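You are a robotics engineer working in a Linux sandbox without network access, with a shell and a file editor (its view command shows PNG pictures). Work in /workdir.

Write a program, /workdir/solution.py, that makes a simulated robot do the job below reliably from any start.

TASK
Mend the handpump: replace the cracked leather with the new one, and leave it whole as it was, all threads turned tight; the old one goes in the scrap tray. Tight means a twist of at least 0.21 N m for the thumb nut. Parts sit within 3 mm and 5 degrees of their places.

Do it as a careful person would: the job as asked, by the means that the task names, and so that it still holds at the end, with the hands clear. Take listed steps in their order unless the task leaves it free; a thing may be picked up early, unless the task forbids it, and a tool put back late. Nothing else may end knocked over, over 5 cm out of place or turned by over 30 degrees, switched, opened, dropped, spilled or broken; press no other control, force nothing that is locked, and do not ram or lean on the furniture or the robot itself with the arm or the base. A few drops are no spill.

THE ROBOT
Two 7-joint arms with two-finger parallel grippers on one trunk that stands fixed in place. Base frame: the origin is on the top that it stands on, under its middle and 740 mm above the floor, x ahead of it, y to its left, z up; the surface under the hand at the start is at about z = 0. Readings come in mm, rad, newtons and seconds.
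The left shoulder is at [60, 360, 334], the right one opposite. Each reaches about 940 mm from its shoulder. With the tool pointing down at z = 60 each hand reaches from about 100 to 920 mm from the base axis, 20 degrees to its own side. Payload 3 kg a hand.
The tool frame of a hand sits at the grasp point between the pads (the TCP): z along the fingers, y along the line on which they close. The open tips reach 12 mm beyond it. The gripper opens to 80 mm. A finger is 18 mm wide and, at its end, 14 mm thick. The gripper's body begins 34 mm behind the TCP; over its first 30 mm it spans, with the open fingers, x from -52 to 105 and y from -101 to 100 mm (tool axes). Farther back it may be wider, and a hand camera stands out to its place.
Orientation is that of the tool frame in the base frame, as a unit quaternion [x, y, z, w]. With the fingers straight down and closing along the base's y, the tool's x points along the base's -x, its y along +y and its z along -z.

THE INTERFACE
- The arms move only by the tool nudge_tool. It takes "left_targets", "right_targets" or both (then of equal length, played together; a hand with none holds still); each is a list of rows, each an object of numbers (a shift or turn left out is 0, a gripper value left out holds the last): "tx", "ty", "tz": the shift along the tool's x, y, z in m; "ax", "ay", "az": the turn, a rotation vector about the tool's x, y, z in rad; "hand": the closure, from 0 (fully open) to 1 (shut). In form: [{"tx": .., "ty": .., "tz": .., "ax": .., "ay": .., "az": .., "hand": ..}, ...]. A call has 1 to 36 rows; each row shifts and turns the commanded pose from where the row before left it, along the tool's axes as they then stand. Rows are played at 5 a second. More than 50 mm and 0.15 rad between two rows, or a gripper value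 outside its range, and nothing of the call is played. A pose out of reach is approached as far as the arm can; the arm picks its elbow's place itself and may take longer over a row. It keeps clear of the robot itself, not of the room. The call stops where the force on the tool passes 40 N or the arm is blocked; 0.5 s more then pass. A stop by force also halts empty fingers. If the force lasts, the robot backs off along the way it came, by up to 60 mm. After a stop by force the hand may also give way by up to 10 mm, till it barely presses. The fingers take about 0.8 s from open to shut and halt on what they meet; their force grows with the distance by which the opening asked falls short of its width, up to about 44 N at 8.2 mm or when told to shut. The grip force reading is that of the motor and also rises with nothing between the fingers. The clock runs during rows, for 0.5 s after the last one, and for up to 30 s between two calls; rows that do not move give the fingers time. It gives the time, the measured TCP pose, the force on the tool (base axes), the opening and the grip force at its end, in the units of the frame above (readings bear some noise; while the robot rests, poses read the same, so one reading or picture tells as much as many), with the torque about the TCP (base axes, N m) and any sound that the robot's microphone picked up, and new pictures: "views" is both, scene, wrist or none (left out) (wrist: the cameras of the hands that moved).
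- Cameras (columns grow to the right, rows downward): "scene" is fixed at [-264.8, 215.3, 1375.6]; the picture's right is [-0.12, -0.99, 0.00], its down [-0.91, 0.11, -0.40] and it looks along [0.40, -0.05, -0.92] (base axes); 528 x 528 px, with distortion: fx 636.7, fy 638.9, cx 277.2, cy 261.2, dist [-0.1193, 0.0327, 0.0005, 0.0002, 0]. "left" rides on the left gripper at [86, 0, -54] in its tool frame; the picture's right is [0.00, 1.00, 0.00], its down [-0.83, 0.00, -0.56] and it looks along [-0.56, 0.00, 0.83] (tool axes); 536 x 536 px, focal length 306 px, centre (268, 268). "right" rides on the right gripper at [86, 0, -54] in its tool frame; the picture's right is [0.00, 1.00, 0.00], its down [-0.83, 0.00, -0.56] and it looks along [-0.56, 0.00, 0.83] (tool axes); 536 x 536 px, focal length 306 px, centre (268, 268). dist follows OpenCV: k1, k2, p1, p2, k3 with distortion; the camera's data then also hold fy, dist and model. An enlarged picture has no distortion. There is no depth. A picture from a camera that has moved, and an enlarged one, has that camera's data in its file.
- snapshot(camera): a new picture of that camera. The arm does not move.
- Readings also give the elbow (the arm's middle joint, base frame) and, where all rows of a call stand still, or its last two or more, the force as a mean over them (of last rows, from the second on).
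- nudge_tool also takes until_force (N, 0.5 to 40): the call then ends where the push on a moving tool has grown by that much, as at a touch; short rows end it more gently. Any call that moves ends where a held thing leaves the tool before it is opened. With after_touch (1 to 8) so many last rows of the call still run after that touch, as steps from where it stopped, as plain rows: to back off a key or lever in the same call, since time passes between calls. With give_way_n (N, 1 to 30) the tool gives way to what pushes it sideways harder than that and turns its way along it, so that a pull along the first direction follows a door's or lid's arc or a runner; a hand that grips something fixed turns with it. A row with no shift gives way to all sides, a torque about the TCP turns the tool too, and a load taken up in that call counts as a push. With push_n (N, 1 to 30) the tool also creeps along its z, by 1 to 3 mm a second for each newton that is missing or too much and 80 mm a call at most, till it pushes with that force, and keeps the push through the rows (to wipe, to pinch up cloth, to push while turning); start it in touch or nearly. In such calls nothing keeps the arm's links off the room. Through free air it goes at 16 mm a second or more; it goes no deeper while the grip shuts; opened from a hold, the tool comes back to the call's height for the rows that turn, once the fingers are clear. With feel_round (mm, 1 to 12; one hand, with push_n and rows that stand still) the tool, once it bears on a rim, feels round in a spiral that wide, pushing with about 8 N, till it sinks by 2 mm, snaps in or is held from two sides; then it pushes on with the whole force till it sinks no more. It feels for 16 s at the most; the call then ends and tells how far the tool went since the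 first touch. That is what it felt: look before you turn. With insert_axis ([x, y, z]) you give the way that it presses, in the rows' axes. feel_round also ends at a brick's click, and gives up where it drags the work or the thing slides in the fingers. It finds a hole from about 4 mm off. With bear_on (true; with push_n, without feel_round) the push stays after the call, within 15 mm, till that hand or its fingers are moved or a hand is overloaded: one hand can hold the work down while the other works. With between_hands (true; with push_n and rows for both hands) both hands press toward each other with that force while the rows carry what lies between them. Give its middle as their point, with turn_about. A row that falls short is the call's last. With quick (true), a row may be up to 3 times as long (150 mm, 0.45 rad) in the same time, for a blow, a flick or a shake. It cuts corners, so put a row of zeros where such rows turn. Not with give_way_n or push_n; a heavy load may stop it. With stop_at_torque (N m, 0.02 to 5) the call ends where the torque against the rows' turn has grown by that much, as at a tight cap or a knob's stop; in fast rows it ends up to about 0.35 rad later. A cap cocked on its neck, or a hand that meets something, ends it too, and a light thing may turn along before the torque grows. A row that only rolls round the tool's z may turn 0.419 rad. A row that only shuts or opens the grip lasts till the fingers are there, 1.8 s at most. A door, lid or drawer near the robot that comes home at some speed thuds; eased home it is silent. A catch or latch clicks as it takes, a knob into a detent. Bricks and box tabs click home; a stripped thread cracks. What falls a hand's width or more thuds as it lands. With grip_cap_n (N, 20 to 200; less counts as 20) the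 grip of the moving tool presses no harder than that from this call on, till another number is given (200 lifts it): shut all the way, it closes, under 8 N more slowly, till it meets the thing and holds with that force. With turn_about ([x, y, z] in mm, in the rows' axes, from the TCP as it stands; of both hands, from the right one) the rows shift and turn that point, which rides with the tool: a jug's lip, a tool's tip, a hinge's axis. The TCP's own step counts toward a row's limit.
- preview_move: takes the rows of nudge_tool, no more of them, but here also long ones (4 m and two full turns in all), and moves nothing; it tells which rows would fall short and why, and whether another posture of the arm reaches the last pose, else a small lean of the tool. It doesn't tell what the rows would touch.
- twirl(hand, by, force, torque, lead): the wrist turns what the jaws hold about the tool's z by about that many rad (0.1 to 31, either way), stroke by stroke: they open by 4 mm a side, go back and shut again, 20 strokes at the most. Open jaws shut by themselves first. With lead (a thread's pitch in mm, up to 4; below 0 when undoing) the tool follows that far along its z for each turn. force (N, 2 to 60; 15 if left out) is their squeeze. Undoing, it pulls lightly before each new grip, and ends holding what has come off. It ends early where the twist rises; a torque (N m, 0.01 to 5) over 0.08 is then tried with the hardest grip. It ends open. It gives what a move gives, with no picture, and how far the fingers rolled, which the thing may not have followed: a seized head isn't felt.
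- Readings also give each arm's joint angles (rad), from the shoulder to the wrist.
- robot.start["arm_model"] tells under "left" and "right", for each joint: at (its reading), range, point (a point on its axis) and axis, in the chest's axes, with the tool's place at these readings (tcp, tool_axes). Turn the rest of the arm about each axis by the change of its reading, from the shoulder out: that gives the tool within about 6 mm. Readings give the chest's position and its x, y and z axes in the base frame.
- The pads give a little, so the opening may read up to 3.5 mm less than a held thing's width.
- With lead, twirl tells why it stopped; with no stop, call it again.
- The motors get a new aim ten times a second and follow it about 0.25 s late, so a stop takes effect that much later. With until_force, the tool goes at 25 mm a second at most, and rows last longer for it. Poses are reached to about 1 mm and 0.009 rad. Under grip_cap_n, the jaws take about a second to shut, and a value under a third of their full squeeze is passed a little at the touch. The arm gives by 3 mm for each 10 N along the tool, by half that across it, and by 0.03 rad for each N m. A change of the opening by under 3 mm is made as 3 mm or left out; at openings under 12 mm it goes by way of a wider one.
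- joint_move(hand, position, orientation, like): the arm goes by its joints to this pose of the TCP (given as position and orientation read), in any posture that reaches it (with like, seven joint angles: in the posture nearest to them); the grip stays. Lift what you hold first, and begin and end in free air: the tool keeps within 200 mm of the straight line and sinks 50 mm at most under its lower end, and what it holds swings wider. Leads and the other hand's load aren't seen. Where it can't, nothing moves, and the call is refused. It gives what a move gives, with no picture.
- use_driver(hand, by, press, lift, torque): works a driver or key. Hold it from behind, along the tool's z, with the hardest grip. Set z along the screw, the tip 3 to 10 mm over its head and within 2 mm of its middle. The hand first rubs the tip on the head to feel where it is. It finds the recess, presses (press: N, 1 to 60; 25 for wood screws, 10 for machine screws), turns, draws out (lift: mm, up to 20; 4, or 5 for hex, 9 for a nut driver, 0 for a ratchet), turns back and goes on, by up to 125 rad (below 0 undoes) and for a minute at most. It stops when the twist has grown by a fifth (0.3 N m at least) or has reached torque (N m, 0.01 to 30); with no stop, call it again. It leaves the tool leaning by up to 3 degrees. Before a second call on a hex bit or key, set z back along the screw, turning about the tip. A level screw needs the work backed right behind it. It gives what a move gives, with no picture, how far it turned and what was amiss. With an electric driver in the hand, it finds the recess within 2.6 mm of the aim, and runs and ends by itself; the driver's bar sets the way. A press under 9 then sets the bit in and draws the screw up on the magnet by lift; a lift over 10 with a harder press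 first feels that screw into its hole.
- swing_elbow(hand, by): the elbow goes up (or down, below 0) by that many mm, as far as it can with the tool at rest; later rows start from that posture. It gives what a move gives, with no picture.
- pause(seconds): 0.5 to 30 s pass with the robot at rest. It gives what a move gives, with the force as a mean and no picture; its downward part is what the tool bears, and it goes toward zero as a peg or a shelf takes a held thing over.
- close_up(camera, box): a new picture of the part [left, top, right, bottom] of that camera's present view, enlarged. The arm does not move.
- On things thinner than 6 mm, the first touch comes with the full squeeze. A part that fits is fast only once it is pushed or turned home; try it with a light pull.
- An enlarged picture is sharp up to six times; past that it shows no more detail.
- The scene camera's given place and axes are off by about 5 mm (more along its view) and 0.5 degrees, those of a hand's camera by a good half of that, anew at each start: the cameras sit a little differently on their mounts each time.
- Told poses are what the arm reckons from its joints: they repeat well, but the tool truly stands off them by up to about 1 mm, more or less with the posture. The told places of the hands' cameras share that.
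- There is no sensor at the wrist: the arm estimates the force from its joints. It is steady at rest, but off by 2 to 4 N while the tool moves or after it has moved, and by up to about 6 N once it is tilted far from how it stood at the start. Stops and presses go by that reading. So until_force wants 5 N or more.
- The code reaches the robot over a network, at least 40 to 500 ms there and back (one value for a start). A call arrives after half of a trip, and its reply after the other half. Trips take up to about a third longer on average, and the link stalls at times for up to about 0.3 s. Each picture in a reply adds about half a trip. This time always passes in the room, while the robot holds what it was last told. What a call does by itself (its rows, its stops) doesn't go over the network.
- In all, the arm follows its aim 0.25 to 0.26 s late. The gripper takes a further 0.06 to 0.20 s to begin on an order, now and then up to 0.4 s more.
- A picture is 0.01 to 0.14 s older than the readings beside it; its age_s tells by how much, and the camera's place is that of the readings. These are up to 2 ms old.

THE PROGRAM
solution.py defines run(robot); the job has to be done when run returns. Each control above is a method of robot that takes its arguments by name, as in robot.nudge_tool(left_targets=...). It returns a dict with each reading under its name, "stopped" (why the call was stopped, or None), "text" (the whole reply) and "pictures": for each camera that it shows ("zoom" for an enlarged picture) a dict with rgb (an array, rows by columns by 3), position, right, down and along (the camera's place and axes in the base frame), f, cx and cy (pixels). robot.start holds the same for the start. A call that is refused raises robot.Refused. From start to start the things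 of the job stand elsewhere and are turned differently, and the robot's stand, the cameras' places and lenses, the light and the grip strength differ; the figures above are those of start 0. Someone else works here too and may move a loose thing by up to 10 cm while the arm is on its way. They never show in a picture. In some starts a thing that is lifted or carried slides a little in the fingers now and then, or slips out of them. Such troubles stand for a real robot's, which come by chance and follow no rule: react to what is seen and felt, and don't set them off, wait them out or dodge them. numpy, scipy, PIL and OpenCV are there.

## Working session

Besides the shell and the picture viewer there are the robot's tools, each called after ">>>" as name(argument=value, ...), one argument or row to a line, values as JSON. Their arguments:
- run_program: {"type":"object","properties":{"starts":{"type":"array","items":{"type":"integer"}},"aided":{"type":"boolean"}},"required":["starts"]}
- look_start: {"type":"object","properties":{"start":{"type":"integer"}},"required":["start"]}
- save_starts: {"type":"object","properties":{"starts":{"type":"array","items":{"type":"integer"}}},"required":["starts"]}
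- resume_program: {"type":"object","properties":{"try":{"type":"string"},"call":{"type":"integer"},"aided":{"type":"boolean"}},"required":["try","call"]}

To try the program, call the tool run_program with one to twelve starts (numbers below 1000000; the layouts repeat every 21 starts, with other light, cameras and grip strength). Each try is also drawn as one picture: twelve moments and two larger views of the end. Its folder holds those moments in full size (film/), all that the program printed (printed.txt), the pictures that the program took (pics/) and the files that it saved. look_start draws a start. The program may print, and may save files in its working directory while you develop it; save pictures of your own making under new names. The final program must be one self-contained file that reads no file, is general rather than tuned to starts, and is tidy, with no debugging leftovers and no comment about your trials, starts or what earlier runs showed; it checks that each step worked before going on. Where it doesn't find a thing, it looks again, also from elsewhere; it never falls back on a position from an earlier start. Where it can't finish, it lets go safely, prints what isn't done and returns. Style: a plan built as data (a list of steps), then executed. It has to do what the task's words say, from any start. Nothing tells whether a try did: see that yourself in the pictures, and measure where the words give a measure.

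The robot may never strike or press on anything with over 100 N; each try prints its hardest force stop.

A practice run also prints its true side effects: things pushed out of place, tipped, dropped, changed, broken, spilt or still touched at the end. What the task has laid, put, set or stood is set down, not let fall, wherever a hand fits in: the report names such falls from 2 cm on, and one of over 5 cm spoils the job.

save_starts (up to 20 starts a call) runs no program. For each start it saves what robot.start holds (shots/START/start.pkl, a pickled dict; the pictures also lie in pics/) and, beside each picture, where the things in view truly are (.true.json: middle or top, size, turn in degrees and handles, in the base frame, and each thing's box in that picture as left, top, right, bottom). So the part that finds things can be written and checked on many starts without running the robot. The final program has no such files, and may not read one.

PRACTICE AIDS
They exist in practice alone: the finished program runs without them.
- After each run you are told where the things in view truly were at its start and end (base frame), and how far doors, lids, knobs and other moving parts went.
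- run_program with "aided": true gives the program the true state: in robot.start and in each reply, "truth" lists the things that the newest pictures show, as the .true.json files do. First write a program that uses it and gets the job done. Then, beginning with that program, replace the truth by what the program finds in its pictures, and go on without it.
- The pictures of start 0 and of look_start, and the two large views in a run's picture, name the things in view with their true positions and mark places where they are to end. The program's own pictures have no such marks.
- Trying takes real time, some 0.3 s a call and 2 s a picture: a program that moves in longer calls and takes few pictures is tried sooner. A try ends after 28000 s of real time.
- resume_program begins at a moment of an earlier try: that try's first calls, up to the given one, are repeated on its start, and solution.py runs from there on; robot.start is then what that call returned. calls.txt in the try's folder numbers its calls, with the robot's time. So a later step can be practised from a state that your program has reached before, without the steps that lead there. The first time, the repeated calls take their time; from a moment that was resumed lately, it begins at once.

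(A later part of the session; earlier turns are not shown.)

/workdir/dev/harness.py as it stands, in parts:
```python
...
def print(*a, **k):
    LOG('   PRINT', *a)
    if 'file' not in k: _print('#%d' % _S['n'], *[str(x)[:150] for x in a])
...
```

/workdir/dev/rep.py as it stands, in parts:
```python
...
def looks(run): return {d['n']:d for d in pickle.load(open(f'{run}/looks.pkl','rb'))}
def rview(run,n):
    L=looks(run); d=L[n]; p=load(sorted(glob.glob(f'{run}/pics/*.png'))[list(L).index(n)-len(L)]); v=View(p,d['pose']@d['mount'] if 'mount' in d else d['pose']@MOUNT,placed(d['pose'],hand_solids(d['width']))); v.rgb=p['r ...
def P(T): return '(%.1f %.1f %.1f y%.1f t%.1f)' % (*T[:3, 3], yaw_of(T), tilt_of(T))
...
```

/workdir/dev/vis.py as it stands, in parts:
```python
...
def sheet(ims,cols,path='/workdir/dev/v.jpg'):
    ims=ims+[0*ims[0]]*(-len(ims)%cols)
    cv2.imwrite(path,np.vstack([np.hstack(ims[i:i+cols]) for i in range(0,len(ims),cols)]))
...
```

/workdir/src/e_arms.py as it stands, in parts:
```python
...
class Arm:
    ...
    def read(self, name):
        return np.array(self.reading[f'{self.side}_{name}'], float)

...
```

>>> run_program(
  starts=[0,1,2,5,6,9,13,15,16,17,18,19],
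  aided=true,
)

```text
start 0: the program ran to its end; ended at 899 s after 328 calls; force stops 9, the hardest at 44 N; side effects: none; picture: runs/023_start0/film.png
truly, at the start (base frame, mm): new leather middle [138.0, -95.0, 11.0], turned 149.0 degrees; brass pump middle [197.0, 80.0, 156.0], turned -90.0 degrees; thumb nut middle [186.0, 142.0, 89.0], turned -90.0 degrees; thumb nut middle [186.0, 18.0, 89.0], turned -90.0 degrees; cracked leather middle [186.0, 80.0, 81.0], turned -90.0 degrees; scrap top [272.0, 355.0, 4.0], turned -116.0 degrees; pump leaflet middle [488.0, -112.0, 133.0], turned -85.0 degrees; scrap tray middle [272.0, 355.0, 16.0], turned -116.0 degrees
truly, at the end (base frame, mm): new leather middle [138.0, -95.0, 11.0], turned 149.0 degrees; brass pump middle [196.0, 80.0, 156.0], turned -90.0 degrees; thumb nut middle [330.0, 145.0, 11.0], turned -65.0 degrees; thumb nut middle [300.0, -91.0, 11.0], turned -45.0 degrees; cracked leather middle [186.0, 80.0, 81.0], turned -89.0 degrees; scrap top [272.0, 355.0, 4.0], turned -116.0 degrees
#107 the right arm did not arrive: stopped (right hand): the force on the tool passed its limit at 40 N (the readings are from after the stop); the command
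#129 lay the right nut aside: the right arm did not arrive: stopped (right hand): the force on the tool passed its limit at 44 N (the readings are from aft
#185 the left arm did not arrive: stopped (left hand): the force on the tool passed its limit at 40 N (the readings are from after the stop); the commanded
#214 the left arm did not arrive: stopped (left hand): the force on the tool passed its limit at 40 N (the readings are from after the stop); the commanded
#219 the right arm did not arrive: stopped (right hand): the force on the tool passed its limit at 40 N (the readings are from after the stop); the command
#224 the left arm did not arrive: stopped (left hand): the force on the tool passed its limit at 40 N (the readings are from after the stop); the commanded
#232 lift off the pump: the pump is not where it was
#251 lift off the pump: the pump is not where it was
#267 the left arm did not arrive: stopped (left hand): the force on the tool passed its limit at 40 N (the readings are from after the stop); the commanded
#272 the right arm did not arrive: stopped (right hand): the force on the tool passed its limit at 40 N (the readings are from after the stop); the command
#277 the left arm did not arrive: stopped (left hand): the force on the tool passed its limit at 40 N (the readings are from after the stop); the commanded
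#284 lift off the pump: the pump is not where it was
#301 lift off the pump: the pump is not where it was
#318 lift off the pump: the pump is not where it was
#328 Not done: lift off the pump; put the cracked leather in the scrap tray; lay the new leather on the base; put the pump back; put the left nut on; turn the left n

start 1: the program ran to its end; ended at 1942 s after 770 calls; force stops 2, the hardest at 40 N; side effects: none; picture: runs/023_start1/film.png
truly, at the start (base frame, mm): new leather middle [120.0, -231.0, 11.0], turned -6.0 degrees; brass pump middle [197.0, -70.0, 156.0], turned -90.0 degrees; thumb nut middle [186.0, -8.0, 89.0], turned -90.0 degrees; thumb nut middle [186.0, -132.0, 89.0], turned -90.0 degrees; cracked leather middle [186.0, -70.0, 81.0], turned -90.0 degrees; scrap top [185.0, 143.0, 4.0], turned -94.0 degrees; pump leaflet middle [518.0, -236.0, 133.0], turned -86.0 degrees
truly, at the end (base frame, mm): new leather middle [187.0, -71.0, 81.0], turned -90.0 degrees; brass pump middle [196.0, -71.0, 156.0], turned -90.0 degrees; thumb nut middle [186.0, -8.0, 89.0], turned -80.0 degrees; thumb nut middle [186.0, -132.0, 89.0], turned -83.0 degrees; cracked leather middle [185.0, 143.0, 15.0], turned -94.0 degrees; scrap top [185.0, 143.0, 4.0], turned -94.0 degrees
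#118 the right arm did not arrive: None
#229 put the cracked leather in the scrap tray: the cracked leather does not come free
#250 put the cracked leather in the scrap tray: the cracked leather does not come free
#269 put the cracked leather in the scrap tray: the cracked leather does not come free
#304 the left arm did not arrive: None
#367 lay the new leather on the base: neither arm has a way to carry the new leather
#448 lay the new leather on the base: the new leather does not go over the studs
#636 the left arm did not arrive: stopped (left hand): the force on the tool passed its limit at 40 N (the readings are from after the stop); the commanded
#642 the right arm did not arrive: stopped (right hand): the force on the tool passed its limit at 40 N (the readings are from after the stop); the command
#770 Done. Twist in N m: left nut 0.35, right nut 0.49

start 2: the program ran to its end; ended at 1317 s after 520 calls; force stops 0; side effects: none; picture: runs/023_start2/film.png
truly, at the start (base frame, mm): new leather middle [111.0, -181.0, 11.0], turned -140.0 degrees; brass pump middle [197.0, -20.0, 156.0], turned -90.0 degrees; thumb nut middle [186.0, 42.0, 89.0], turned -90.0 degrees; thumb nut middle [186.0, -82.0, 89.0], turned -90.0 degrees; cracked leather middle [186.0, -20.0, 81.0], turned -90.0 degrees; scrap top [221.0, 189.0, 4.0], turned -78.0 degrees; pump leaflet middle [496.0, -164.0, 133.0], turned -99.0 degrees; scrap tray middle [221.0, 189.0, 16.0], turned -78.0 degrees
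truly, at the end (base frame, mm): new leather middle [187.0, -20.0, 81.0], turned -89.0 degrees; brass pump middle [197.0, -20.0, 156.0], turned -90.0 degrees; thumb nut middle [186.0, 42.0, 89.0], turned -117.0 degrees; thumb nut middle [186.0, -82.0, 89.0], turned -120.0 degrees; cracked leather middle [221.0, 189.0, 15.0], turned -77.0 degrees; scrap top [221.0, 189.0, 4.0], turned -78.0 degrees
#177 joint_move was refused: it found no way there; nothing moved
#315 put the left nut on: the right arm did not arrive: None
#520 Done. Twist in N m: left nut 0.38, right nut 0.39

start 5: the program ran to its end; ended at 1325 s after 593 calls; force stops 3, the hardest at 40 N; side effects: none; picture: runs/023_start5/film.png
truly, at the start (base frame, mm): new leather middle [-2.0, -198.0, 11.0], turned -107.0 degrees; brass pump middle [147.0, -20.0, 156.0], turned -90.0 degrees; thumb nut middle [136.0, 42.0, 89.0], turned -90.0 degrees; thumb nut middle [136.0, -82.0, 89.0], turned -90.0 degrees; cracked leather middle [136.0, -20.0, 81.0], turned -90.0 degrees; pump leaflet middle [427.0, -310.0, 133.0], turned -81.0 degrees
truly, at the end (base frame, mm): 
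#94 lay the right nut aside: the left arm stopped: stopped in row 11 (left hand): the held thing left the tool; the commanded pose is now the measured one
#137 lay the right nut aside: the right nut is not to be seen
#252 joint_move was refused: it found no way there; nothing moved
#261 joint_move was refused: it found no way there; nothing moved
#268 joint_move was refused: it found no way there; nothing moved
#270 lift off the pump: the left arm did not arrive: None
#294 the right arm did not arrive: stopped (right hand): the force on the tool passed its limit at 40 N (the readings are from after the stop); the command
#421 lay the new leather on the base: the new leather does not go over the studs
#505 lay the new leather on the base: the new leather does not go over the studs
#526 lay the new leather on the base: the new leather is not where it was
#551 the left arm did not arrive: stopped (left hand): the force on the tool passed its limit at 40 N (the readings are from after the stop); the commanded
#562 lay the new leather on the base: the left arm stopped: stopped in row 1 (left hand): the force on the tool passed its limit at 40 N (the readings are 
#585 lay the new leather on the base: the left arm stopped: stopped in row 5 (left hand): the held thing left the tool; the commanded pose is now the measu
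#593 Not done: lay the new leather on the base; put the pump back; put the left nut on; turn the left nut tight; put the right nut on; turn the right nut tight

start 6: the program ran to its end; ended at 845 s after 344 calls; force stops 0; side effects: none; picture: runs/023_start6/film.png
truly, at the start (base frame, mm): new leather middle [75.0, -217.0, 11.0], turned -32.0 degrees; brass pump middle [147.0, -20.0, 156.0], turned -90.0 degrees; thumb nut middle [136.0, 42.0, 89.0], turned -90.0 degrees; thumb nut middle [136.0, -82.0, 89.0], turned -90.0 degrees; cracked leather middle [136.0, -20.0, 81.0], turned -90.0 degrees; scrap top [237.0, 291.0, 4.0], turned -118.0 degrees; pump leaflet middle [398.0, -177.0, 133.0], turned -98.0 degrees
truly, at the end (base frame, mm): new leather middle [75.0, -217.0, 11.0], turned -32.0 degrees; brass pump middle [462.0, 240.0, 82.0], turned -90.0 degrees; thumb nut middle [300.0, 121.0, 11.0], turned -41.0 degrees; thumb nut middle [180.0, -181.0, 11.0], turned -24.0 degrees; cracked leather middle [136.0, -20.0, 81.0], turned -89.0 degrees; scrap top [237.0, 291.0, 4.0], turned -118.0 degrees; pump leaflet middle [398.0, -177.0, 133.0], turned -98.0 degrees
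#202 joint_move was refused: it found no way there; nothing moved
#256 put the cracked leather in the scrap tray: the cracked leather does not come free
#274 put the cracked leather in the scrap tray: the cracked leather does not come free
#301 put the cracked leather in the scrap tray: the cracked leather does not come free
#319 put the cracked leather in the scrap tray: the cracked leather does not come free
#337 put the cracked leather in the scrap tray: the cracked leather does not come free
#344 Not done: put the cracked leather in the scrap tray; lay the new leather on the base; put the pump back; put the left nut on; turn the left nut tight; put the r

start 9: the program ran to its end; ended at 1216 s after 581 calls; force stops 0; side effects: none; picture: runs/023_start9/film.png
truly, at the start (base frame, mm): new leather middle [111.0, -164.0, 11.0], turned 61.0 degrees; brass pump middle [197.0, 30.0, 156.0], turned -90.0 degrees; thumb nut middle [186.0, 92.0, 89.0], turned -90.0 degrees; thumb nut middle [186.0, -32.0, 89.0], turned -90.0 degrees; scrap top [289.0, 223.0, 4.0], turned -69.0 degrees; pump leaflet middle [369.0, -321.0, 133.0], turned -102.0 degrees
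truly, at the end (base frame, mm): new leather middle [186.0, 29.0, 81.0], turned -91.0 degrees; brass pump middle [197.0, 30.0, 156.0], turned -90.0 degrees; thumb nut middle [391.0, 60.0, 11.0], turned -119.0 degrees; thumb nut middle [209.0, -180.0, 11.0], turned -59.0 degrees; cracked leather middle [287.0, 224.0, 15.0], turned -70.0 degrees; scrap top [289.0, 223.0, 4.0], turned -69.0 degrees; pump leaflet middle [369.0, -321.0, 133.0], turned -102.0 degrees
#325 put the pump back: the pump does not go over the studs
#407 put the pump back: the pump does not go over the studs
#489 put the pump back: the pump does not go over the studs
#561 joint_move was refused: it found no way there; nothing moved
#572 put the pump back: the fingers met something on the way to the pump
#581 Not done: put the pump back; put the left nut on; turn the left nut tight; put the right nut on; turn the right nut tight

start 13: the program ran to its end; ended at 365 s after 127 calls; force stops 2, the hardest at 40 N; side effects: none; picture: runs/023_start13/film.png
truly, at the start (base frame, mm): new leather middle [187.0, -209.0, 11.0], turned -110.0 degrees; brass pump middle [197.0, -20.0, 156.0], turned -90.0 degrees; thumb nut middle [186.0, 42.0, 89.0], turned -90.0 degrees; thumb nut middle [186.0, -82.0, 89.0], turned -90.0 degrees; cracked leather middle [186.0, -20.0, 81.0], turned -90.0 degrees; pump leaflet middle [400.0, -382.0, 133.0], turned -93.0 degrees
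truly, at the end (base frame, mm): new leather middle [187.0, -209.0, 11.0], turned -110.0 degrees; brass pump middle [197.0, -20.0, 156.0], turned -90.0 degrees; thumb nut middle [186.0, 42.0, 89.0], turned -90.0 degrees; thumb nut middle [330.0, -90.0, 11.0], turned -88.0 degrees; cracked leather middle [186.0, -20.0, 81.0], turned -90.0 degrees; scrap top [243.0, 283.0, 4.0], turned -126.0 degrees; pump leaflet middle [420.0, -383.0, 133.0], turned -99.0 degrees
#41 undo the right nut: the left arm stopped: stopped in row 9 (left hand): the force on the tool passed its limit at 40 N (the readings are from after th
#117 undo the left nut: neither arm has a way to turn the left nut
#119 undo the left nut: neither arm has a way to turn the left nut
#121 undo the left nut: neither arm has a way to turn the left nut
#123 undo the left nut: neither arm has a way to turn the left nut
#125 undo the left nut: neither arm has a way to turn the left nut
#127 Not done: undo the left nut; lay the left nut aside; lift off the pump; put the cracked leather in the scrap tray; lay the new leather on the base; put the pump

start 15: the program ran to its end; ended at 1579 s after 700 calls; force stops 0; side effects: none; picture: runs/023_start15/film.png
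truly, at the start (base frame, mm): new leather middle [170.0, -113.0, 11.0], turned -43.0 degrees; brass pump middle [147.0, 80.0, 156.0], turned -90.0 degrees; thumb nut middle [136.0, 142.0, 89.0], turned -90.0 degrees; thumb nut middle [136.0, 18.0, 89.0], turned -90.0 degrees; cracked leather middle [136.0, 80.0, 81.0], turned -90.0 degrees; scrap top [241.0, 350.0, 4.0], turned -75.0 degrees; pump leaflet middle [446.0, -100.0, 133.0], turned -91.0 degrees; scrap tray middle [241.0, 350.0, 16.0], turned -75.0 degrees
truly, at the end (base frame, mm): new leather middle [136.0, 79.0, 81.0], turned -90.0 degrees; brass pump middle [147.0, 80.0, 156.0], turned -91.0 degrees; thumb nut middle [136.0, 142.0, 89.0], turned -117.0 degrees; thumb nut middle [136.0, 18.0, 89.0], turned -80.0 degrees; cracked leather middle [244.0, 350.0, 15.0], turned -76.0 degrees; scrap top [241.0, 350.0, 4.0], turned -75.0 degrees
#96 lay the right nut aside: joint_move was refused: it found no way there; nothing moved
#342 joint_move was refused: it found no way there; nothing moved
#382 there is no clear path for the arm
#414 the right arm did not arrive: None
#700 Done. Twist in N m: left nut 0.37, right nut 0.45

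start 16: the program ran to its end; ended at 1846 s after 860 calls; force stops 0; side effects: none; picture: runs/023_start16/film.png
truly, at the start (base frame, mm): new leather middle [78.0, -171.0, 11.0], turned -126.0 degrees; brass pump middle [147.0, 80.0, 156.0], turned -90.0 degrees; thumb nut middle [136.0, 142.0, 89.0], turned -90.0 degrees; thumb nut middle [136.0, 18.0, 89.0], turned -90.0 degrees; cracked leather middle [136.0, 80.0, 81.0], turned -90.0 degrees; scrap top [308.0, 334.0, 4.0], turned -120.0 degrees; pump leaflet middle [414.0, -194.0, 133.0], turned -107.0 degrees; scrap tray middle [308.0, 334.0, 16.0], turned -120.0 degrees
truly, at the end (base frame, mm): new leather middle [136.0, 80.0, 81.0], turned -89.0 degrees; brass pump middle [147.0, 80.0, 156.0], turned -89.0 degrees; thumb nut middle [136.0, 142.0, 89.0], turned -120.0 degrees; thumb nut middle [136.0, 18.0, 89.0], turned -122.0 degrees; cracked leather middle [308.0, 334.0, 15.0], turned -120.0 degrees; scrap top [308.0, 334.0, 4.0], turned -120.0 degrees; pump leaflet middle [412.0, -211.0, 133.0], turned -108.0 degrees
#78 the left arm did not arrive: None
#354 lay the new leather on the base: the new leather does not go over the studs
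#437 lay the new leather on the base: the new leather does not go over the studs
#453 the left arm did not arrive: None
#524 lay the new leather on the base: the new leather does not go over the studs
#524 there is no way to a free spot for the new leather
#524 there is no way to a free spot for the new leather
#860 Done. Twist in N m: left nut 0.51, right nut 0.34

start 17: the program ran to its end; ended at 46 s after 40 calls; force stops 0; side effects: none; picture: runs/023_start17/film.png
truly, at the start (base frame, mm): new leather middle [7.0, -177.0, 11.0], turned -53.0 degrees; brass pump middle [147.0, -20.0, 156.0], turned -90.0 degrees; thumb nut middle [136.0, 42.0, 89.0], turned -90.0 degrees; thumb nut middle [136.0, -82.0, 89.0], turned -90.0 degrees; scrap top [278.0, 275.0, 4.0], turned -79.0 degrees; pump leaflet middle [387.0, -370.0, 133.0], turned -99.0 degrees; scrap tray middle [278.0, 275.0, 16.0], turned -79.0 degrees
truly, at the end (base frame, mm): new leather middle [7.0, -177.0, 11.0], turned -53.0 degrees; brass pump middle [147.0, -20.0, 156.0], turned -90.0 degrees; thumb nut middle [136.0, 42.0, 89.0], turned -90.0 degrees; thumb nut middle [136.0, -82.0, 89.0], turned -90.0 degrees; cracked leather middle [136.0, -20.0, 81.0], turned -90.0 degrees; scrap top [278.0, 275.0, 4.0], turned -79.0 degrees; pump leaflet middle [387.0, -370.0, 133.0], turned -99.0 degrees
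#30 undo the right nut: neither arm has a way to turn the right nut
#32 undo the right nut: neither arm has a way to turn the right nut
#34 undo the right nut: neither arm has a way to turn the right nut
#36 undo the right nut: neither arm has a way to turn the right nut
#38 undo the right nut: neither arm has a way to turn the right nut
#40 Not done: undo the right nut; lay the right nut aside; undo the left nut; lay the left nut aside; lift off the pump; put the cracked leather in the scrap tray;

start 18: the program ran to its end; ended at 1070 s after 538 calls; force stops 0; side effects: none; picture: runs/023_start18/film.png
truly, at the start (base frame, mm): new leather middle [173.0, -226.0, 11.0], turned -79.0 degrees; brass pump middle [197.0, 30.0, 156.0], turned -90.0 degrees; thumb nut middle [186.0, 92.0, 89.0], turned -90.0 degrees; thumb nut middle [186.0, -32.0, 89.0], turned -90.0 degrees; cracked leather middle [186.0, 30.0, 81.0], turned -90.0 degrees; scrap top [366.0, 209.0, 4.0], turned -92.0 degrees; pump leaflet middle [477.0, -202.0, 133.0], turned -75.0 degrees; scrap tray middle [366.0, 209.0, 16.0], turned -92.0 degrees
truly, at the end (base frame, mm): new leather middle [272.0, -335.0, 11.0], turned -60.0 degrees; brass pump middle [275.0, 431.0, 82.0], turned -30.0 degrees; thumb nut middle [242.0, 240.0, 11.0], turned -174.0 degrees; thumb nut middle [270.0, -151.0, 11.0], turned -86.0 degrees; cracked leather middle [365.0, 204.0, 15.0], turned -92.0 degrees; scrap top [366.0, 209.0, 4.0], turned -92.0 degrees; pump leaflet middle [475.0, -206.0, 133.0], turned -74.0 degrees
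#71 undo the right nut: the left arm did not arrive: None
#181 joint_move was refused: it found no way there; nothing moved
#237 lay the new leather on the base: the new leather is not where it was
#319 lay the new leather on the base: the new leather does not go over the studs
#337 joint_move was refused: it found no way there; nothing moved
#349 lay the new leather on the base: the right arm stopped: stopped in row 4 (right hand): the held thing left the tool; the commanded pose is now the mea
#433 lay the new leather on the base: the new leather does not go over the studs
#520 lay the new leather on the base: the new leather does not go over the studs
#538 Not done: lay the new leather on the base; put the pump back; put the left nut on; turn the left nut tight; put the right nut on; turn the right nut tight

start 19: the program ran to its end; ended at 1848 s after 756 calls; force stops 0; side effects: none; picture: runs/023_start19/film.png
truly, at the start (base frame, mm): new leather middle [226.0, -304.0, 11.0], turned 153.0 degrees; brass pump middle [197.0, -70.0, 156.0], turned -90.0 degrees; thumb nut middle [186.0, -8.0, 89.0], turned -90.0 degrees; thumb nut middle [186.0, -132.0, 89.0], turned -90.0 degrees; cracked leather middle [186.0, -70.0, 81.0], turned -90.0 degrees; pump leaflet middle [499.0, -307.0, 133.0], turned -98.0 degrees
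truly, at the end (base frame, mm): new leather middle [186.0, -69.0, 81.0], turned -89.0 degrees; brass pump middle [196.0, -70.0, 156.0], turned -90.0 degrees; thumb nut middle [186.0, -8.0, 89.0], turned -36.0 degrees; thumb nut middle [186.0, -132.0, 89.0], turned -52.0 degrees; cracked leather middle [229.0, 206.0, 15.0], turned -57.0 degrees; scrap top [228.0, 203.0, 4.0], turned -57.0 degrees; pump leaflet middle [499.0, -307.0, 133.0], turned -98.0 degrees
#258 lay the new leather on the base: the left arm stopped: out of reach
#285 the right arm did not arrive: None
#610 put the right nut on: the right nut does not come free
#756 Done. Twist in N m: left nut 0.35, right nut 0.36
```

```bash
cd /workdir; cat > dev/lg.sh <<'E'
#!/bin/bash
# lg.sh run from to [width]
awk -v a=$2 -v b=$3 '/^#[0-9]+ /{n=substr($1,2)+0} n>=a && n<=b' /workdir/runs/$1/log.txt | sed -e 's/  */ /g' -e 's/\[ /[/g' -e 's/ \]/]/g' | cut -c1-${4:-190}
E
chmod +x dev/lg.sh; for s in 0 1 5 13; do grep -h -E 'passed its limit' runs/023_start$s/log.txt | grep '^#' | sed -e 's/  */ /g' | cut -c1-130; echo; done; grep -h -E "joint_move" runs/023_start0/calls.txt | sed -n 1,3p | cut -c1-300; dev/lg.sh 023_start0 100 108
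```

```text
#107 joint r t360.0 r0 [288.9 -47.8 271.7 10.12 14.54] F[-0.9 -2.3 3.2] Tz0.33 w40.2 g0 ['stops so far: 1, the hardest at 40 N', '
#129 joint r t405.3 r0 [297.2 44.4 197.9 -6.23 25.01] F[1.6 1. 1.7] Tz0.14 w40.2 g0 ['stops so far: 2, the hardest at 44 N', 'stop
#185 joint l t657.6 r0 [270.3 39.6 235.8 -35.14 22.03] F[ 0.2 -1.2 0.9] Tz-0.12 w40.2 g0 ['stops so far: 3, the hardest at 44 N', 
#214 joint l t712.0 r0 [247.9 56.8 238.4 137.8 -54.51] F[3.7 3.3 7.4] Tz-0.03 w79.5 g2 ['stops so far: 4, the hardest at 44 N', 's
#219 joint r t721.7 r0 [242.9 33.2 245.1 138.78 -55.49] F[ 0. -0.3 1.8] Tz0.09 w75.9 g0 ['stops so far: 5, the hardest at 44 N', '
#224 joint l t734.2 r0 [241.9 51.3 237.1 136.99 -54.63] F[ 3.3 -0.2 3.4] Tz-0.02 w79.8 g2 ['stops so far: 6, the hardest at 44 N',
#267 joint l t803.1 r0 [249.4 51.6 248.4 139.62 -53.56] F[1.9 0. 1.8] Tz0.06 w76.5 g1 ['stops so far: 7, the hardest at 44 N', 'st
#272 joint r t812.4 r0 [245. 26.5 226.9 138.08 -64.66] F[-1.7 -0.9 2.8] Tz-0.06 w75.9 g0 ['stops so far: 8, the hardest at 44 N', 
#277 joint l t824.9 r0 [245.9 55.2 247.8 114.65 -55.73] F[ 1. -0.1 1.7] Tz-0.03 w79.5 g0 ['stops so far: 9, the hardest at 44 N', 

#636 joint l t1584.2 r0 [ 406.1 -159.3 127.1 -59.32 26.76] F[-2.7 -1.5 0.3] Tz-0.44 w39.8 g0 ['stops so far: 1, the hardest at 40 
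#642 joint r t1596.3 r0 [ 347.4 -245.9 161.4 141.28 -60.8 ] F[-0.1 -1.4 -0.7] Tz-0.09 w40.2 g0 ['stops so far: 2, the hardest at 4

#294 joint r t799.8 r0 [ 141.6 -3.2 248.2 -101.24 -51.22] F[1. 0. 0.] Tz0.09 w76.2 g0 ['stops so far: 1, the hardest at 40 N', 'st
#551 joint l t1249.1 r0 [528.7 15.7 114.3 46.66 0.28] F[-2.4 0.4 0.7] Tz-0.23 w43.8 g0 ['stops so far: 2, the hardest at 40 N', 's
#562 nudge l t1270.0 r1 [531. 13. 74.4 54. -12.47] e[-1.29 -0.21 1.43] lag-0.58 F[ 1.1 0.8 -1.1] Tz-0.36 w43.8 g0 ['stops so far: 

#41 nudge l t61.0 r10 [184.7 -81.7 96.7 -26.59 25.1 ] e[-0.61 -1.64 0.19] lag0.29 F[-2.9 0.3 0.6] Tz-0.01 w26.8 g49 ['stops so far
#43 nudge l t64.3 r5 [190. -87.5 119.4 -27.09 26.76] e[-21.28 7.45 -40.69] lag-0.53 F[-0.4 0.6 0.2] Tz-0.10 w39.8 g0 ['stops so fa

1 1.9 s joint_move
2 4.0 s joint_move
3 5.9 s joint_move
#100 snaps l tNone thumb n[186 142 97] y-67 t0 
#101 snaps r tNone 
 fit fit_level 1 (274.4 355.5 -0.0 y64.4 t0.0) share 0.76 n 47 moved [1.95 -1.86 -0.] err [0.34 0.19 0.01 0.01 0.01 0.23]
 fit fit_level 1 (273.5 360.3 -0.0 y64.0 t0.0) share 0.47 n 27 moved [5.9 1.04 0.] err [0.66 0.47 0.01 0.01 0.01 0.57]
 fit fit_level 1 (138.9 -96.7 -0.0 y149.1 t0.0) share 0.94 n 85 moved [-3.56 0.82 -0.] err [0.31 0.24 0.01 0.01 0.01 0.3]
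 fit fit_level 1 (136.5 -89.9 -0.0 y148.9 t0.0) share 1.00 n 103 moved [2. -3.83 -0.] err [0.26 0.16 0.01 0.01 0.01 0.21]
 fit fit_level 1 (490.0 -109.4 0.0 y-84.5 t0.0) share 0.74 n 96 moved [-2.43 1.33 -0.] err [0.45 0.19 0.01 0.01 0.01 0.07]
 fit fit_level 1 (489.8 -110.5 0.0 y-85.1 t0.0) share 0.86 n 102 moved [-1.3 0.98 0.] err [0.21 0.15 0.01 0.01 0.01 0.07]
=== step 2 ('right nut',) after call 101
#102 snaps l tNone 
#103 snaps r tNone 
 fit fit_level 1 (274.5 355.5 -0.0 y64.4 t0.0) share 0.74 n 46 moved [1.96 -1.96 -0.] err [0.35 0.19 0.01 0.01 0.01 0.22]
 fit fit_level 1 (273.6 360.0 -0.0 y64.4 t0.0) share 0.47 n 27 moved [5.68 0.78 0.] err [0.67 0.41 0.01 0.01 0.01 0.46]
 fit fit_level 1 (138.8 -96.7 -0.0 y149.1 t0.0) share 0.93 n 84 moved [-3.44 0.81 -0.] err [0.31 0.24 0.01 0.01 0.01 0.29]
 fit fit_level 1 (136.7 -90.0 -0.0 y148.9 t0.0) share 1.00 n 103 moved [1.82 -3.82 -0.] err [0.26 0.16 0.01 0.01 0.01 0.21]
 fit fit_level 1 (490.2 -110.3 0.0 y-84.6 t0.0) share 0.72 n 93 moved [-1.51 1.46 0.] err [0.47 0.2 0.01 0.01 0.01 0.08]
 fit fit_level 1 (489.6 -110.4 0.0 y-85.1 t0.0) share 0.86 n 102 moved [-1.47 0.84 0.] err [0.22 0.15 0.01 0.01 0.01 0.07]
#104 nudge r t353.0 r1 [297.9 -301.3 472.8 179.81 -31.08] e[0.22 0.36 -0.05] lag0.04 F[-0.7 -0.6 -0.1] Tz0.03 w40.2 g0 
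#105 joint r t356.3 r0 [321.8 -212.5 382.8 -107.79 -42.47] F[-2.5 0.2 1.6] Tz0.28 w40.2 g0 
#106 joint r t358.6 r0 [291.9 -88. 292.1 -7.23 -9.51] F[-2.5 0.6 1.7] Tz0.65 w40.2 g0 
#107 joint r t360.0 r0 [288.9 -47.8 271.7 10.12 14.54] F[-0.9 -2.3 3.2] Tz0.33 w40.2 g0 ['stops so far: 1, the hardest at 40 N', 'stopped (right hand): the force on the tool passed its limit
 PRINT the right arm did not arrive: stopped (right hand): the force on the tool passed its limit at 40 N (the readings are from after the stop); the commanded pose is now the measured one
#108 joint r t362.4 r0 [333.6 -196.9 376.7 -102.52 -39.1] F[-2.8 -0.2 0.] Tz0.28 w40.2 g0 ['stops so far: 1, the hardest at 40 N']
```

```bash
cd /workdir; for s in 0 1 5 13 17 9; do echo == $s; python3 - <<E
exec(open('/workdir/dev/rep.py').read())
L=looks('runs/023_start$s'); d=[d for d in L.values() if 'leaflet' in d['at']][0]; print(d['n'],{k[:6]:P(v) for k,v in d['at'].items() if k in ('base','tray','leaflet','new leather')})
E
done; dev/lg.sh 023_start0 0 14
```

```text
== 0
28 {'base': '(185.4 80.8 0.0 y89.6 t0.0)', 'tray': '(271.9 354.5 -0.0 y64.5 t0.0)', 'new le': '(136.3 -94.2 -0.0 y149.3 t0.0)', 'leafle': '(488.9 -111.9 0.0 y-84.7 t0.0)'}
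== 1
34 {'base': '(185.8 -67.2 0.0 y-89.9 t0.0)', 'tray': '(184.4 143.0 -0.0 y86.2 t0.0)', 'new le': '(120.3 -230.4 -0.0 y-6.1 t0.0)', 'leafle': '(-22.1 14.3 0.0 y-98.0 t0.0)'}
== 5
31 {'base': '(139.7 -15.8 0.0 y-89.8 t0.0)', 'tray': '(322.1 153.7 -0.0 y66.2 t0.0)', 'new le': '(3.5 -196.7 -0.0 y-106.4 t0.0)', 'leafle': '(432.8 -309.2 0.0 y-80.7 t0.0)'}
== 13
30 {'base': '(187.0 -22.4 0.0 y-89.9 t0.0)', 'tray': '(243.8 283.8 -0.0 y54.0 t0.0)', 'new le': '(188.1 -207.5 -0.0 y-109.5 t0.0)', 'leafle': '(-14.5 136.4 -0.0 y-21.9 t0.0)'}
== 17
29 {'base': '(136.5 -17.4 -0.0 y-90.0 t0.0)', 'tray': '(276.9 275.5 0.0 y101.3 t0.0)', 'new le': '(7.2 -176.5 -0.0 y-52.7 t0.0)', 'leafle': '(-48.6 -172.2 0.0 y-157.2 t0.0)'}
== 9
31 {'base': '(184.7 28.3 0.0 y-89.3 t0.0)', 'tray': '(286.5 224.0 -0.0 y110.7 t0.0)', 'new le': '(112.7 -160.3 -0.0 y61.0 t0.0)', 'leafle': '(372.2 -317.8 0.0 y-102.5 t0.0)'}
=== step 0 ('tray', 'new leather', 'leaflet') after call 0
#1 joint r t1.9 r0 [463.9 -173.3 377.7 178.58 -15.67] F[-0.4 -0.3 -0.2] Tz-0.05 w80.1 g0 
#2 joint r t4.0 r0 [297.5 -302.1 472.7 179.42 -30.85] F[-0.5 -0.2 0.2] Tz0.02 w80.1 g0 
#3 joint l t5.9 r0 [297.6 302.1 472.7 -179.76 -30.84] F[1.3 -0.4 0.1] Tz-0.05 w80.1 g0 
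#4 nudge l t7.2 r2 [297.8 302.3 472.5 -179.6 -31.] e[0.05 0.29 -0.39] lag0.18 F[1.1 -0.4 0.2] Tz-0.02 w80.1 g0 
#5 snaps l tNone new lea[138 -95 11] y149 t0 brass p[197 80 156] y-90 t0 thumb n[186 142 89] y-90 t0 thumb n[186 18 89] y-90 t0 cracked[186 80 81] y-90 t0 
 fit calibrate 1 (303.0 301.2 469.1 y170.4 t145.6) share 1.00 n 96 moved [-6.27 -0.01 0.54] err [0.07 0.1 0.05 0.13 0.26 0.22]
#6 nudge r t9.1 r2 [297.4 -302.1 472.6 179.6 -30.8] e[-0.28 -0.44 -0.25] lag-0.24 F[-0.7 -0.1 0.1] Tz0.05 w80.1 g0 
#7 snaps r tNone 
 fit calibrate 1 (297.6 -303.8 479.8 y-170.6 t145.9) share 1.00 n 96 moved [3.45 0.66 -6.46] err [0.06 0.11 0.04 0.13 0.25 0.21]
#8 snaps l tNone 
#9 snaps r tNone 
 fit fit_level 1 (187.1 78.2 0.0 y90.1 t0.0) share 0.61 n 156 moved [-1.79 -2.09 0.] err [0.2 0.16 0.01 0.01 0.01 0.17]
 fit fit_level 1 (184.0 82.9 -0.0 y91.2 t0.0) share 0.67 n 186 moved [2.94 0.96 -0.] err [0.24 0.15 0.01 0.01 0.01 0.16]
 fit fit_level 1 (187.5 129.1 -0.0 y94.2 t0.0) share 0.23 n 64 moved [-10.93 -2.48 -0.] err [0.3 0.22 0.01 0.01 0.01 0.25]
 fit fit_level 1 (180.0 128.8 -0.0 y94.9 t0.0) share 0.30 n 84 moved [-11.21 4.99 -0.] err [0.36 0.3 0.01 0.01 0.01 0.38]
#10 close l tNone 
#11 close r tNone 
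 fit fit_level 1 (186.7 79.1 0.0 y90.1 t0.0) share 0.72 n 184 moved [-3.84 -2.61 0.] err [0.09 0.08 0.01 0.01 0.01 0.09]
 fit fit_level 1 (184.6 80.7 0.0 y90.4 t0.0) share 0.65 n 179 moved [-2.22 -0.52 0.] err [0.11 0.07 0.01 0.01 0.01 0.08]
 > examine . handpump (184.0 82.9 -0.0 y91.2 t0.0) -> (186.7 79.1 0.0 y90.1 t0.0) share 0.72 n 184 [0.4s]
 > seek handpump . . -> True [5.7s]
#12 snaps l tNone 
#13 snaps r tNone 
 fit fit_level 1 (186.9 78.3 0.0 y90.0 t0.0) share 0.62 n 159 moved [-0.9 -0.18 0.] err [0.2 0.16 0.01 0.01 0.01 0.17]
 fit fit_level 1 (185.4 80.8 0.0 y89.6 t0.0) share 0.68 n 187 moved [1.67 1.32 0.] err [0.24 0.15 0.01 0.01 0.01 0.16]
 fit fit_level 1 (186.7 77.5 0.0 y-89.9 t0.0) share 0.68 n 183 moved [1.64 -0.05 0.] err [0.16 0.14 0.01 0.01 0.01 0.13]
 fit fit_level 1 (185.3 80.1 0.0 y-90.2 t0.0) share 0.66 n 188 moved [-0.97 -1.38 -0.] err [0.22 0.14 0.01 0.01 0.01 0.15]
#14 snaps l tNone 
```

```bash
cd /workdir; mkdir -p dev/keep/023; for s in 0 1 2 5 6 9 13 15 16 17 18 19; do cp -r runs/023_start$s dev/keep/023/; done; du -sh dev/keep/023; df -h /workdir | tail -1; ls runs/023_start1/pics | head -12 | tr '\n' ' '; python3 - <<'E'
exec(open('/workdir/dev/rep.py').read())
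ims=[]
for s in (1,13,17):
    L=looks(f'runs/023_start{s}'); ns=list(L)[2:4]
    ims+=[cv2.resize(rview(f'runs/023_start{s}',n).rgb[...,::-1],(400,400)) for n in ns]+[cv2.resize(cv2.imread(glob.glob(f'runs/023_start{s}/pics/000_scene.png')[0]),(400,400))]
sheet(ims,3)
E
grep -h 'leaflet' runs/023_start{1,13,17}/log.txt | grep -E 'examine|seek' | head -14 | cut -c1-170
```

```text
632M	dev/keep/023
/dev/vda        252G  4.0G   78G   5% /
000_left.json 000_left.png 000_right.json 000_right.png 000_scene.json 000_scene.png 006_left.json 006_left.png 008_right.json 008_right.png 009_left.json 009_left.png    > examine . leaflet (517.4 -235.0 0.0 y-86.3 t0.0) -> (517.7 -235.1 0.0 y-86.2 t0.0) share 0.74 n 81 [0.2s]
   > examine . leaflet (524.1 -328.4 -0.0 y-85.7 t0.0) -> (523.5 -326.1 -0.0 y-86.3 t0.0) share 0.37 n 40 [0.2s]
   > examine . leaflet (-12.1 10.8 0.0 y-94.9 t0.0) -> (-22.1 14.3 0.0 y-98.0 t0.0) share 0.80 n 20 [0.1s]
   > seek leaflet . . -> True [5.2s]
   > examine . leaflet (401.6 -383.4 -0.0 y-93.1 t0.0) -> (401.8 -380.8 0.0 y-93.1 t0.0) share 0.83 n 85 [0.2s]
   > examine . leaflet (398.3 -473.7 0.0 y-92.9 t0.0) -> (396.6 -475.0 -0.0 y-93.1 t0.0) share 0.49 n 36 [0.1s]
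   > examine . leaflet (-14.0 136.4 -0.0 y-22.5 t0.0) -> (-14.5 136.4 -0.0 y-21.9 t0.0) share 1.00 n 16 [0.2s]
   > seek leaflet . . -> True [5.7s]
   > examine . leaflet (388.8 -370.0 0.0 y-99.0 t0.0) -> (388.7 -370.2 0.0 y-99.1 t0.0) share 0.80 n 86 [0.2s]
   > examine . leaflet (373.8 -463.3 0.0 y-98.9 t0.0) -> (374.8 -456.9 -0.0 y-98.9 t0.0) share 0.51 n 42 [0.1s]
   > examine . leaflet (-48.6 -172.3 -0.0 y-156.8 t0.0) -> (-48.6 -172.2 0.0 y-157.2 t0.0) share 0.94 n 17 [0.1s]
   > seek leaflet . . -> True [4.3s]
```

View /workdir/dev/v.jpg

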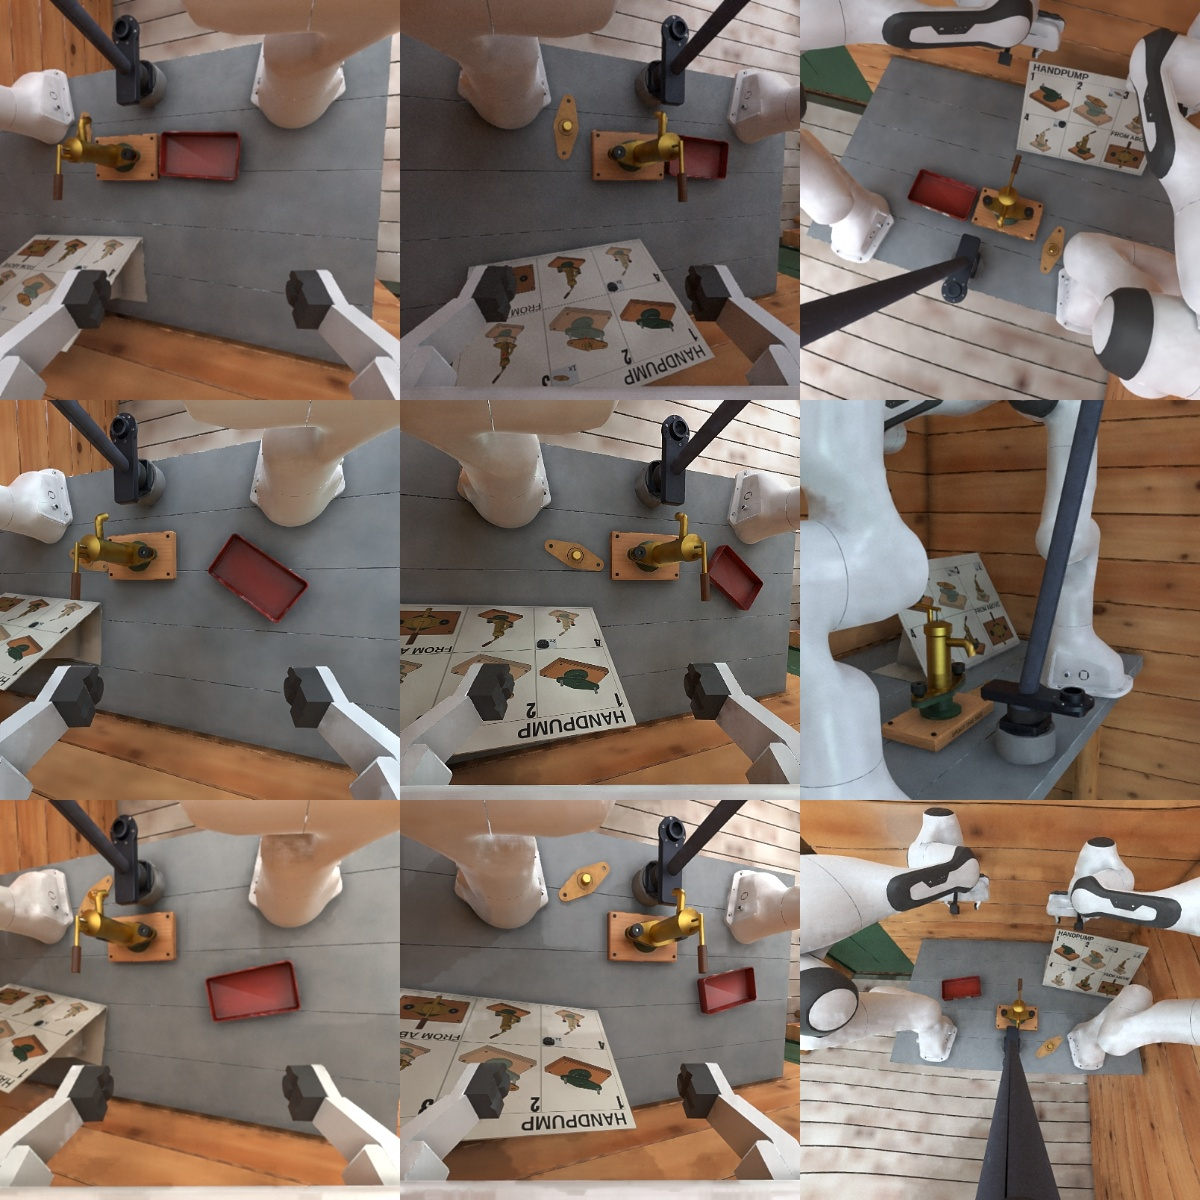

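```bash
cd /workdir; dev/lg.sh 023_start13 34 44 170 | grep -v fit_level; echo; for s in 1 2 5 15 16 18 19; do grep -h -B2 -E 'did not arrive: None' runs/023_start$s/log.txt | grep '^#' | sed -e 's/  */ /g' | cut -c1-200 | tail -1;  done; grep -h -c 'REFUSED' runs/023_start*/log.txt | tr '\n' ' '
```

```text
#34 joint l t48.9 r0 [374.4 81.5 317.3 13.66 34.07] F[-1.7 -0.1 -0.1] Tz-0.03 w40.0 g0 
#35 joint l t51.4 r0 [311.4 -41.5 202.5 -53.53 42.51] F[-1.4 -1. -0.2] Tz-0.05 w40.0 g0 
#36 joint l t52.9 r0 [196.3 -112.1 160.2 -71.74 25.07] F[-1.3 1.9 1.5] Tz-0.07 w40.0 g0 
#37 previ l tNone ['every row is in reach']
 > arrive left 40.0 [0.86 0.35 0.45 2.07 -0.13 1.2 -3.01] [0.86 0.35 0.45 2.07 -0.13 1.2 -3.01] . -> True [0.5s]
#38 close l tNone scrap t[243 283 16] y-126 t0 
 > examine . right nut (187.2 -84.4 79.0 y-89.9 t0.0) -> (185.3 -80.1 79.0 y-89.9 t0.0) share 0.91 n 59 [0.1s]
#39 nudge l t54.9 r1 [192.8 -102. 146.2 -71.54 24.93] e[0.26 0.14 -0.16] lag0.34 F[-0.4 0.6 2.2] Tz0.02 w40.0 g0 
#40 nudge l t57.9 r11 [185.9 -80.1 97. -71.61 25.11] e[0.59 -0.04 0.49] lag0.27 F[-1. 0.9 2.1] Tz0.07 w40.0 g0 
 > reach_for left right nut (187.2 -84.4 79.0 y-89.9 t0.0) [187.17 -84.44 96.51 -71.88 25.] -> (7.4 0.5 16.4 y20.0 t154.9) [0.1s]
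#41 nudge l t61.0 r10 [184.7 -81.7 96.7 -26.59 25.1] e[-0.61 -1.64 0.19] lag0.29 F[-2.9 0.3 0.6] Tz-0.01 w26.8 g49 ['stops so far: 1, the hardest at 40 N', 'stopped in ro
 !! feel_centre left right nut 45.0 -> the left arm stopped: stopped in row 9 (left hand): the force on the tool passed its limit at 40 N (the readings are from after the
 !! reach_nut right nut -> the left arm stopped: stopped in row 9 (left hand): the force on the tool passed its limit at 40 N (the readings are from after the stop); the 
 PRINT undo the right nut: the left arm stopped: stopped in row 9 (left hand): the force on the tool passed its limit at 40 N (the readings are from after the stop); the 
#42 nudge l t62.6 r2 [184.7 -81.7 96.6 -26.59 25.1] e[0. 0. -0.1] lag0.00 F[-2.8 -0.1 -0.3] Tz-0.10 w39.8 g0 ['stops so far: 1, the hardest at 40 N']
#43 nudge l t64.3 r5 [190. -87.5 119.4 -27.09 26.76] e[-21.28 7.45 -40.69] lag-0.53 F[-0.4 0.6 0.2] Tz-0.10 w39.8 g0 ['stops so far: 2, the hardest at 40 N', 'stopped in 
 > make_safe -> None [0.0s]
#44 joint l t69.4 r0 [387.4 -127.4 175.3 -19.39 9.56] F[-0.8 0.1 1.8] Tz-0.11 w39.8 g0 ['stops so far: 2, the hardest at 40 N']

#304 joint l t864.2 r0 [326.2 -92.8 236.7 78.86 10.79] F[-0.2 -0.9 0.2] Tz-0.07 w44.5 g0 
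#315 joint r t770.7 r0 [266.8 6.4 314.2 71.95 32.33] F[-0.2 0.4 -0.1] Tz0.04 w39.6 g0 
#270 joint l t754.5 r0 [190.1 161.9 580.7 36.87 -1.49] F[ 1.3 -0.1 -0.2] Tz0.00 w76.2 g0 
#414 joint r t925.0 r0 [ 302.4 -110.6 256. -76.19 -10.98] F[ 0.5 -4.6 0.3] Tz-0.08 w39.7 g0 
#453 joint l t1032.8 r0 [329.5 -36.7 240.9 37.92 14.79] F[1.4 0.6 1. ] Tz0.05 w43.6 g0 
#71 joint l t236.0 r0 [295.5 376.1 690.7 151.92 49.25] F[-1.9 1.4 0.3] Tz-0.01 w48.2 g0 
#285 joint r t798.0 r0 [ 266.5 -293.8 74. -166.67 -37.95] F[ 0.8 -0.6 0.4] Tz0.50 w44.0 g0 
0 0 0 2 0 0 2 0 1 3 1 1 
```

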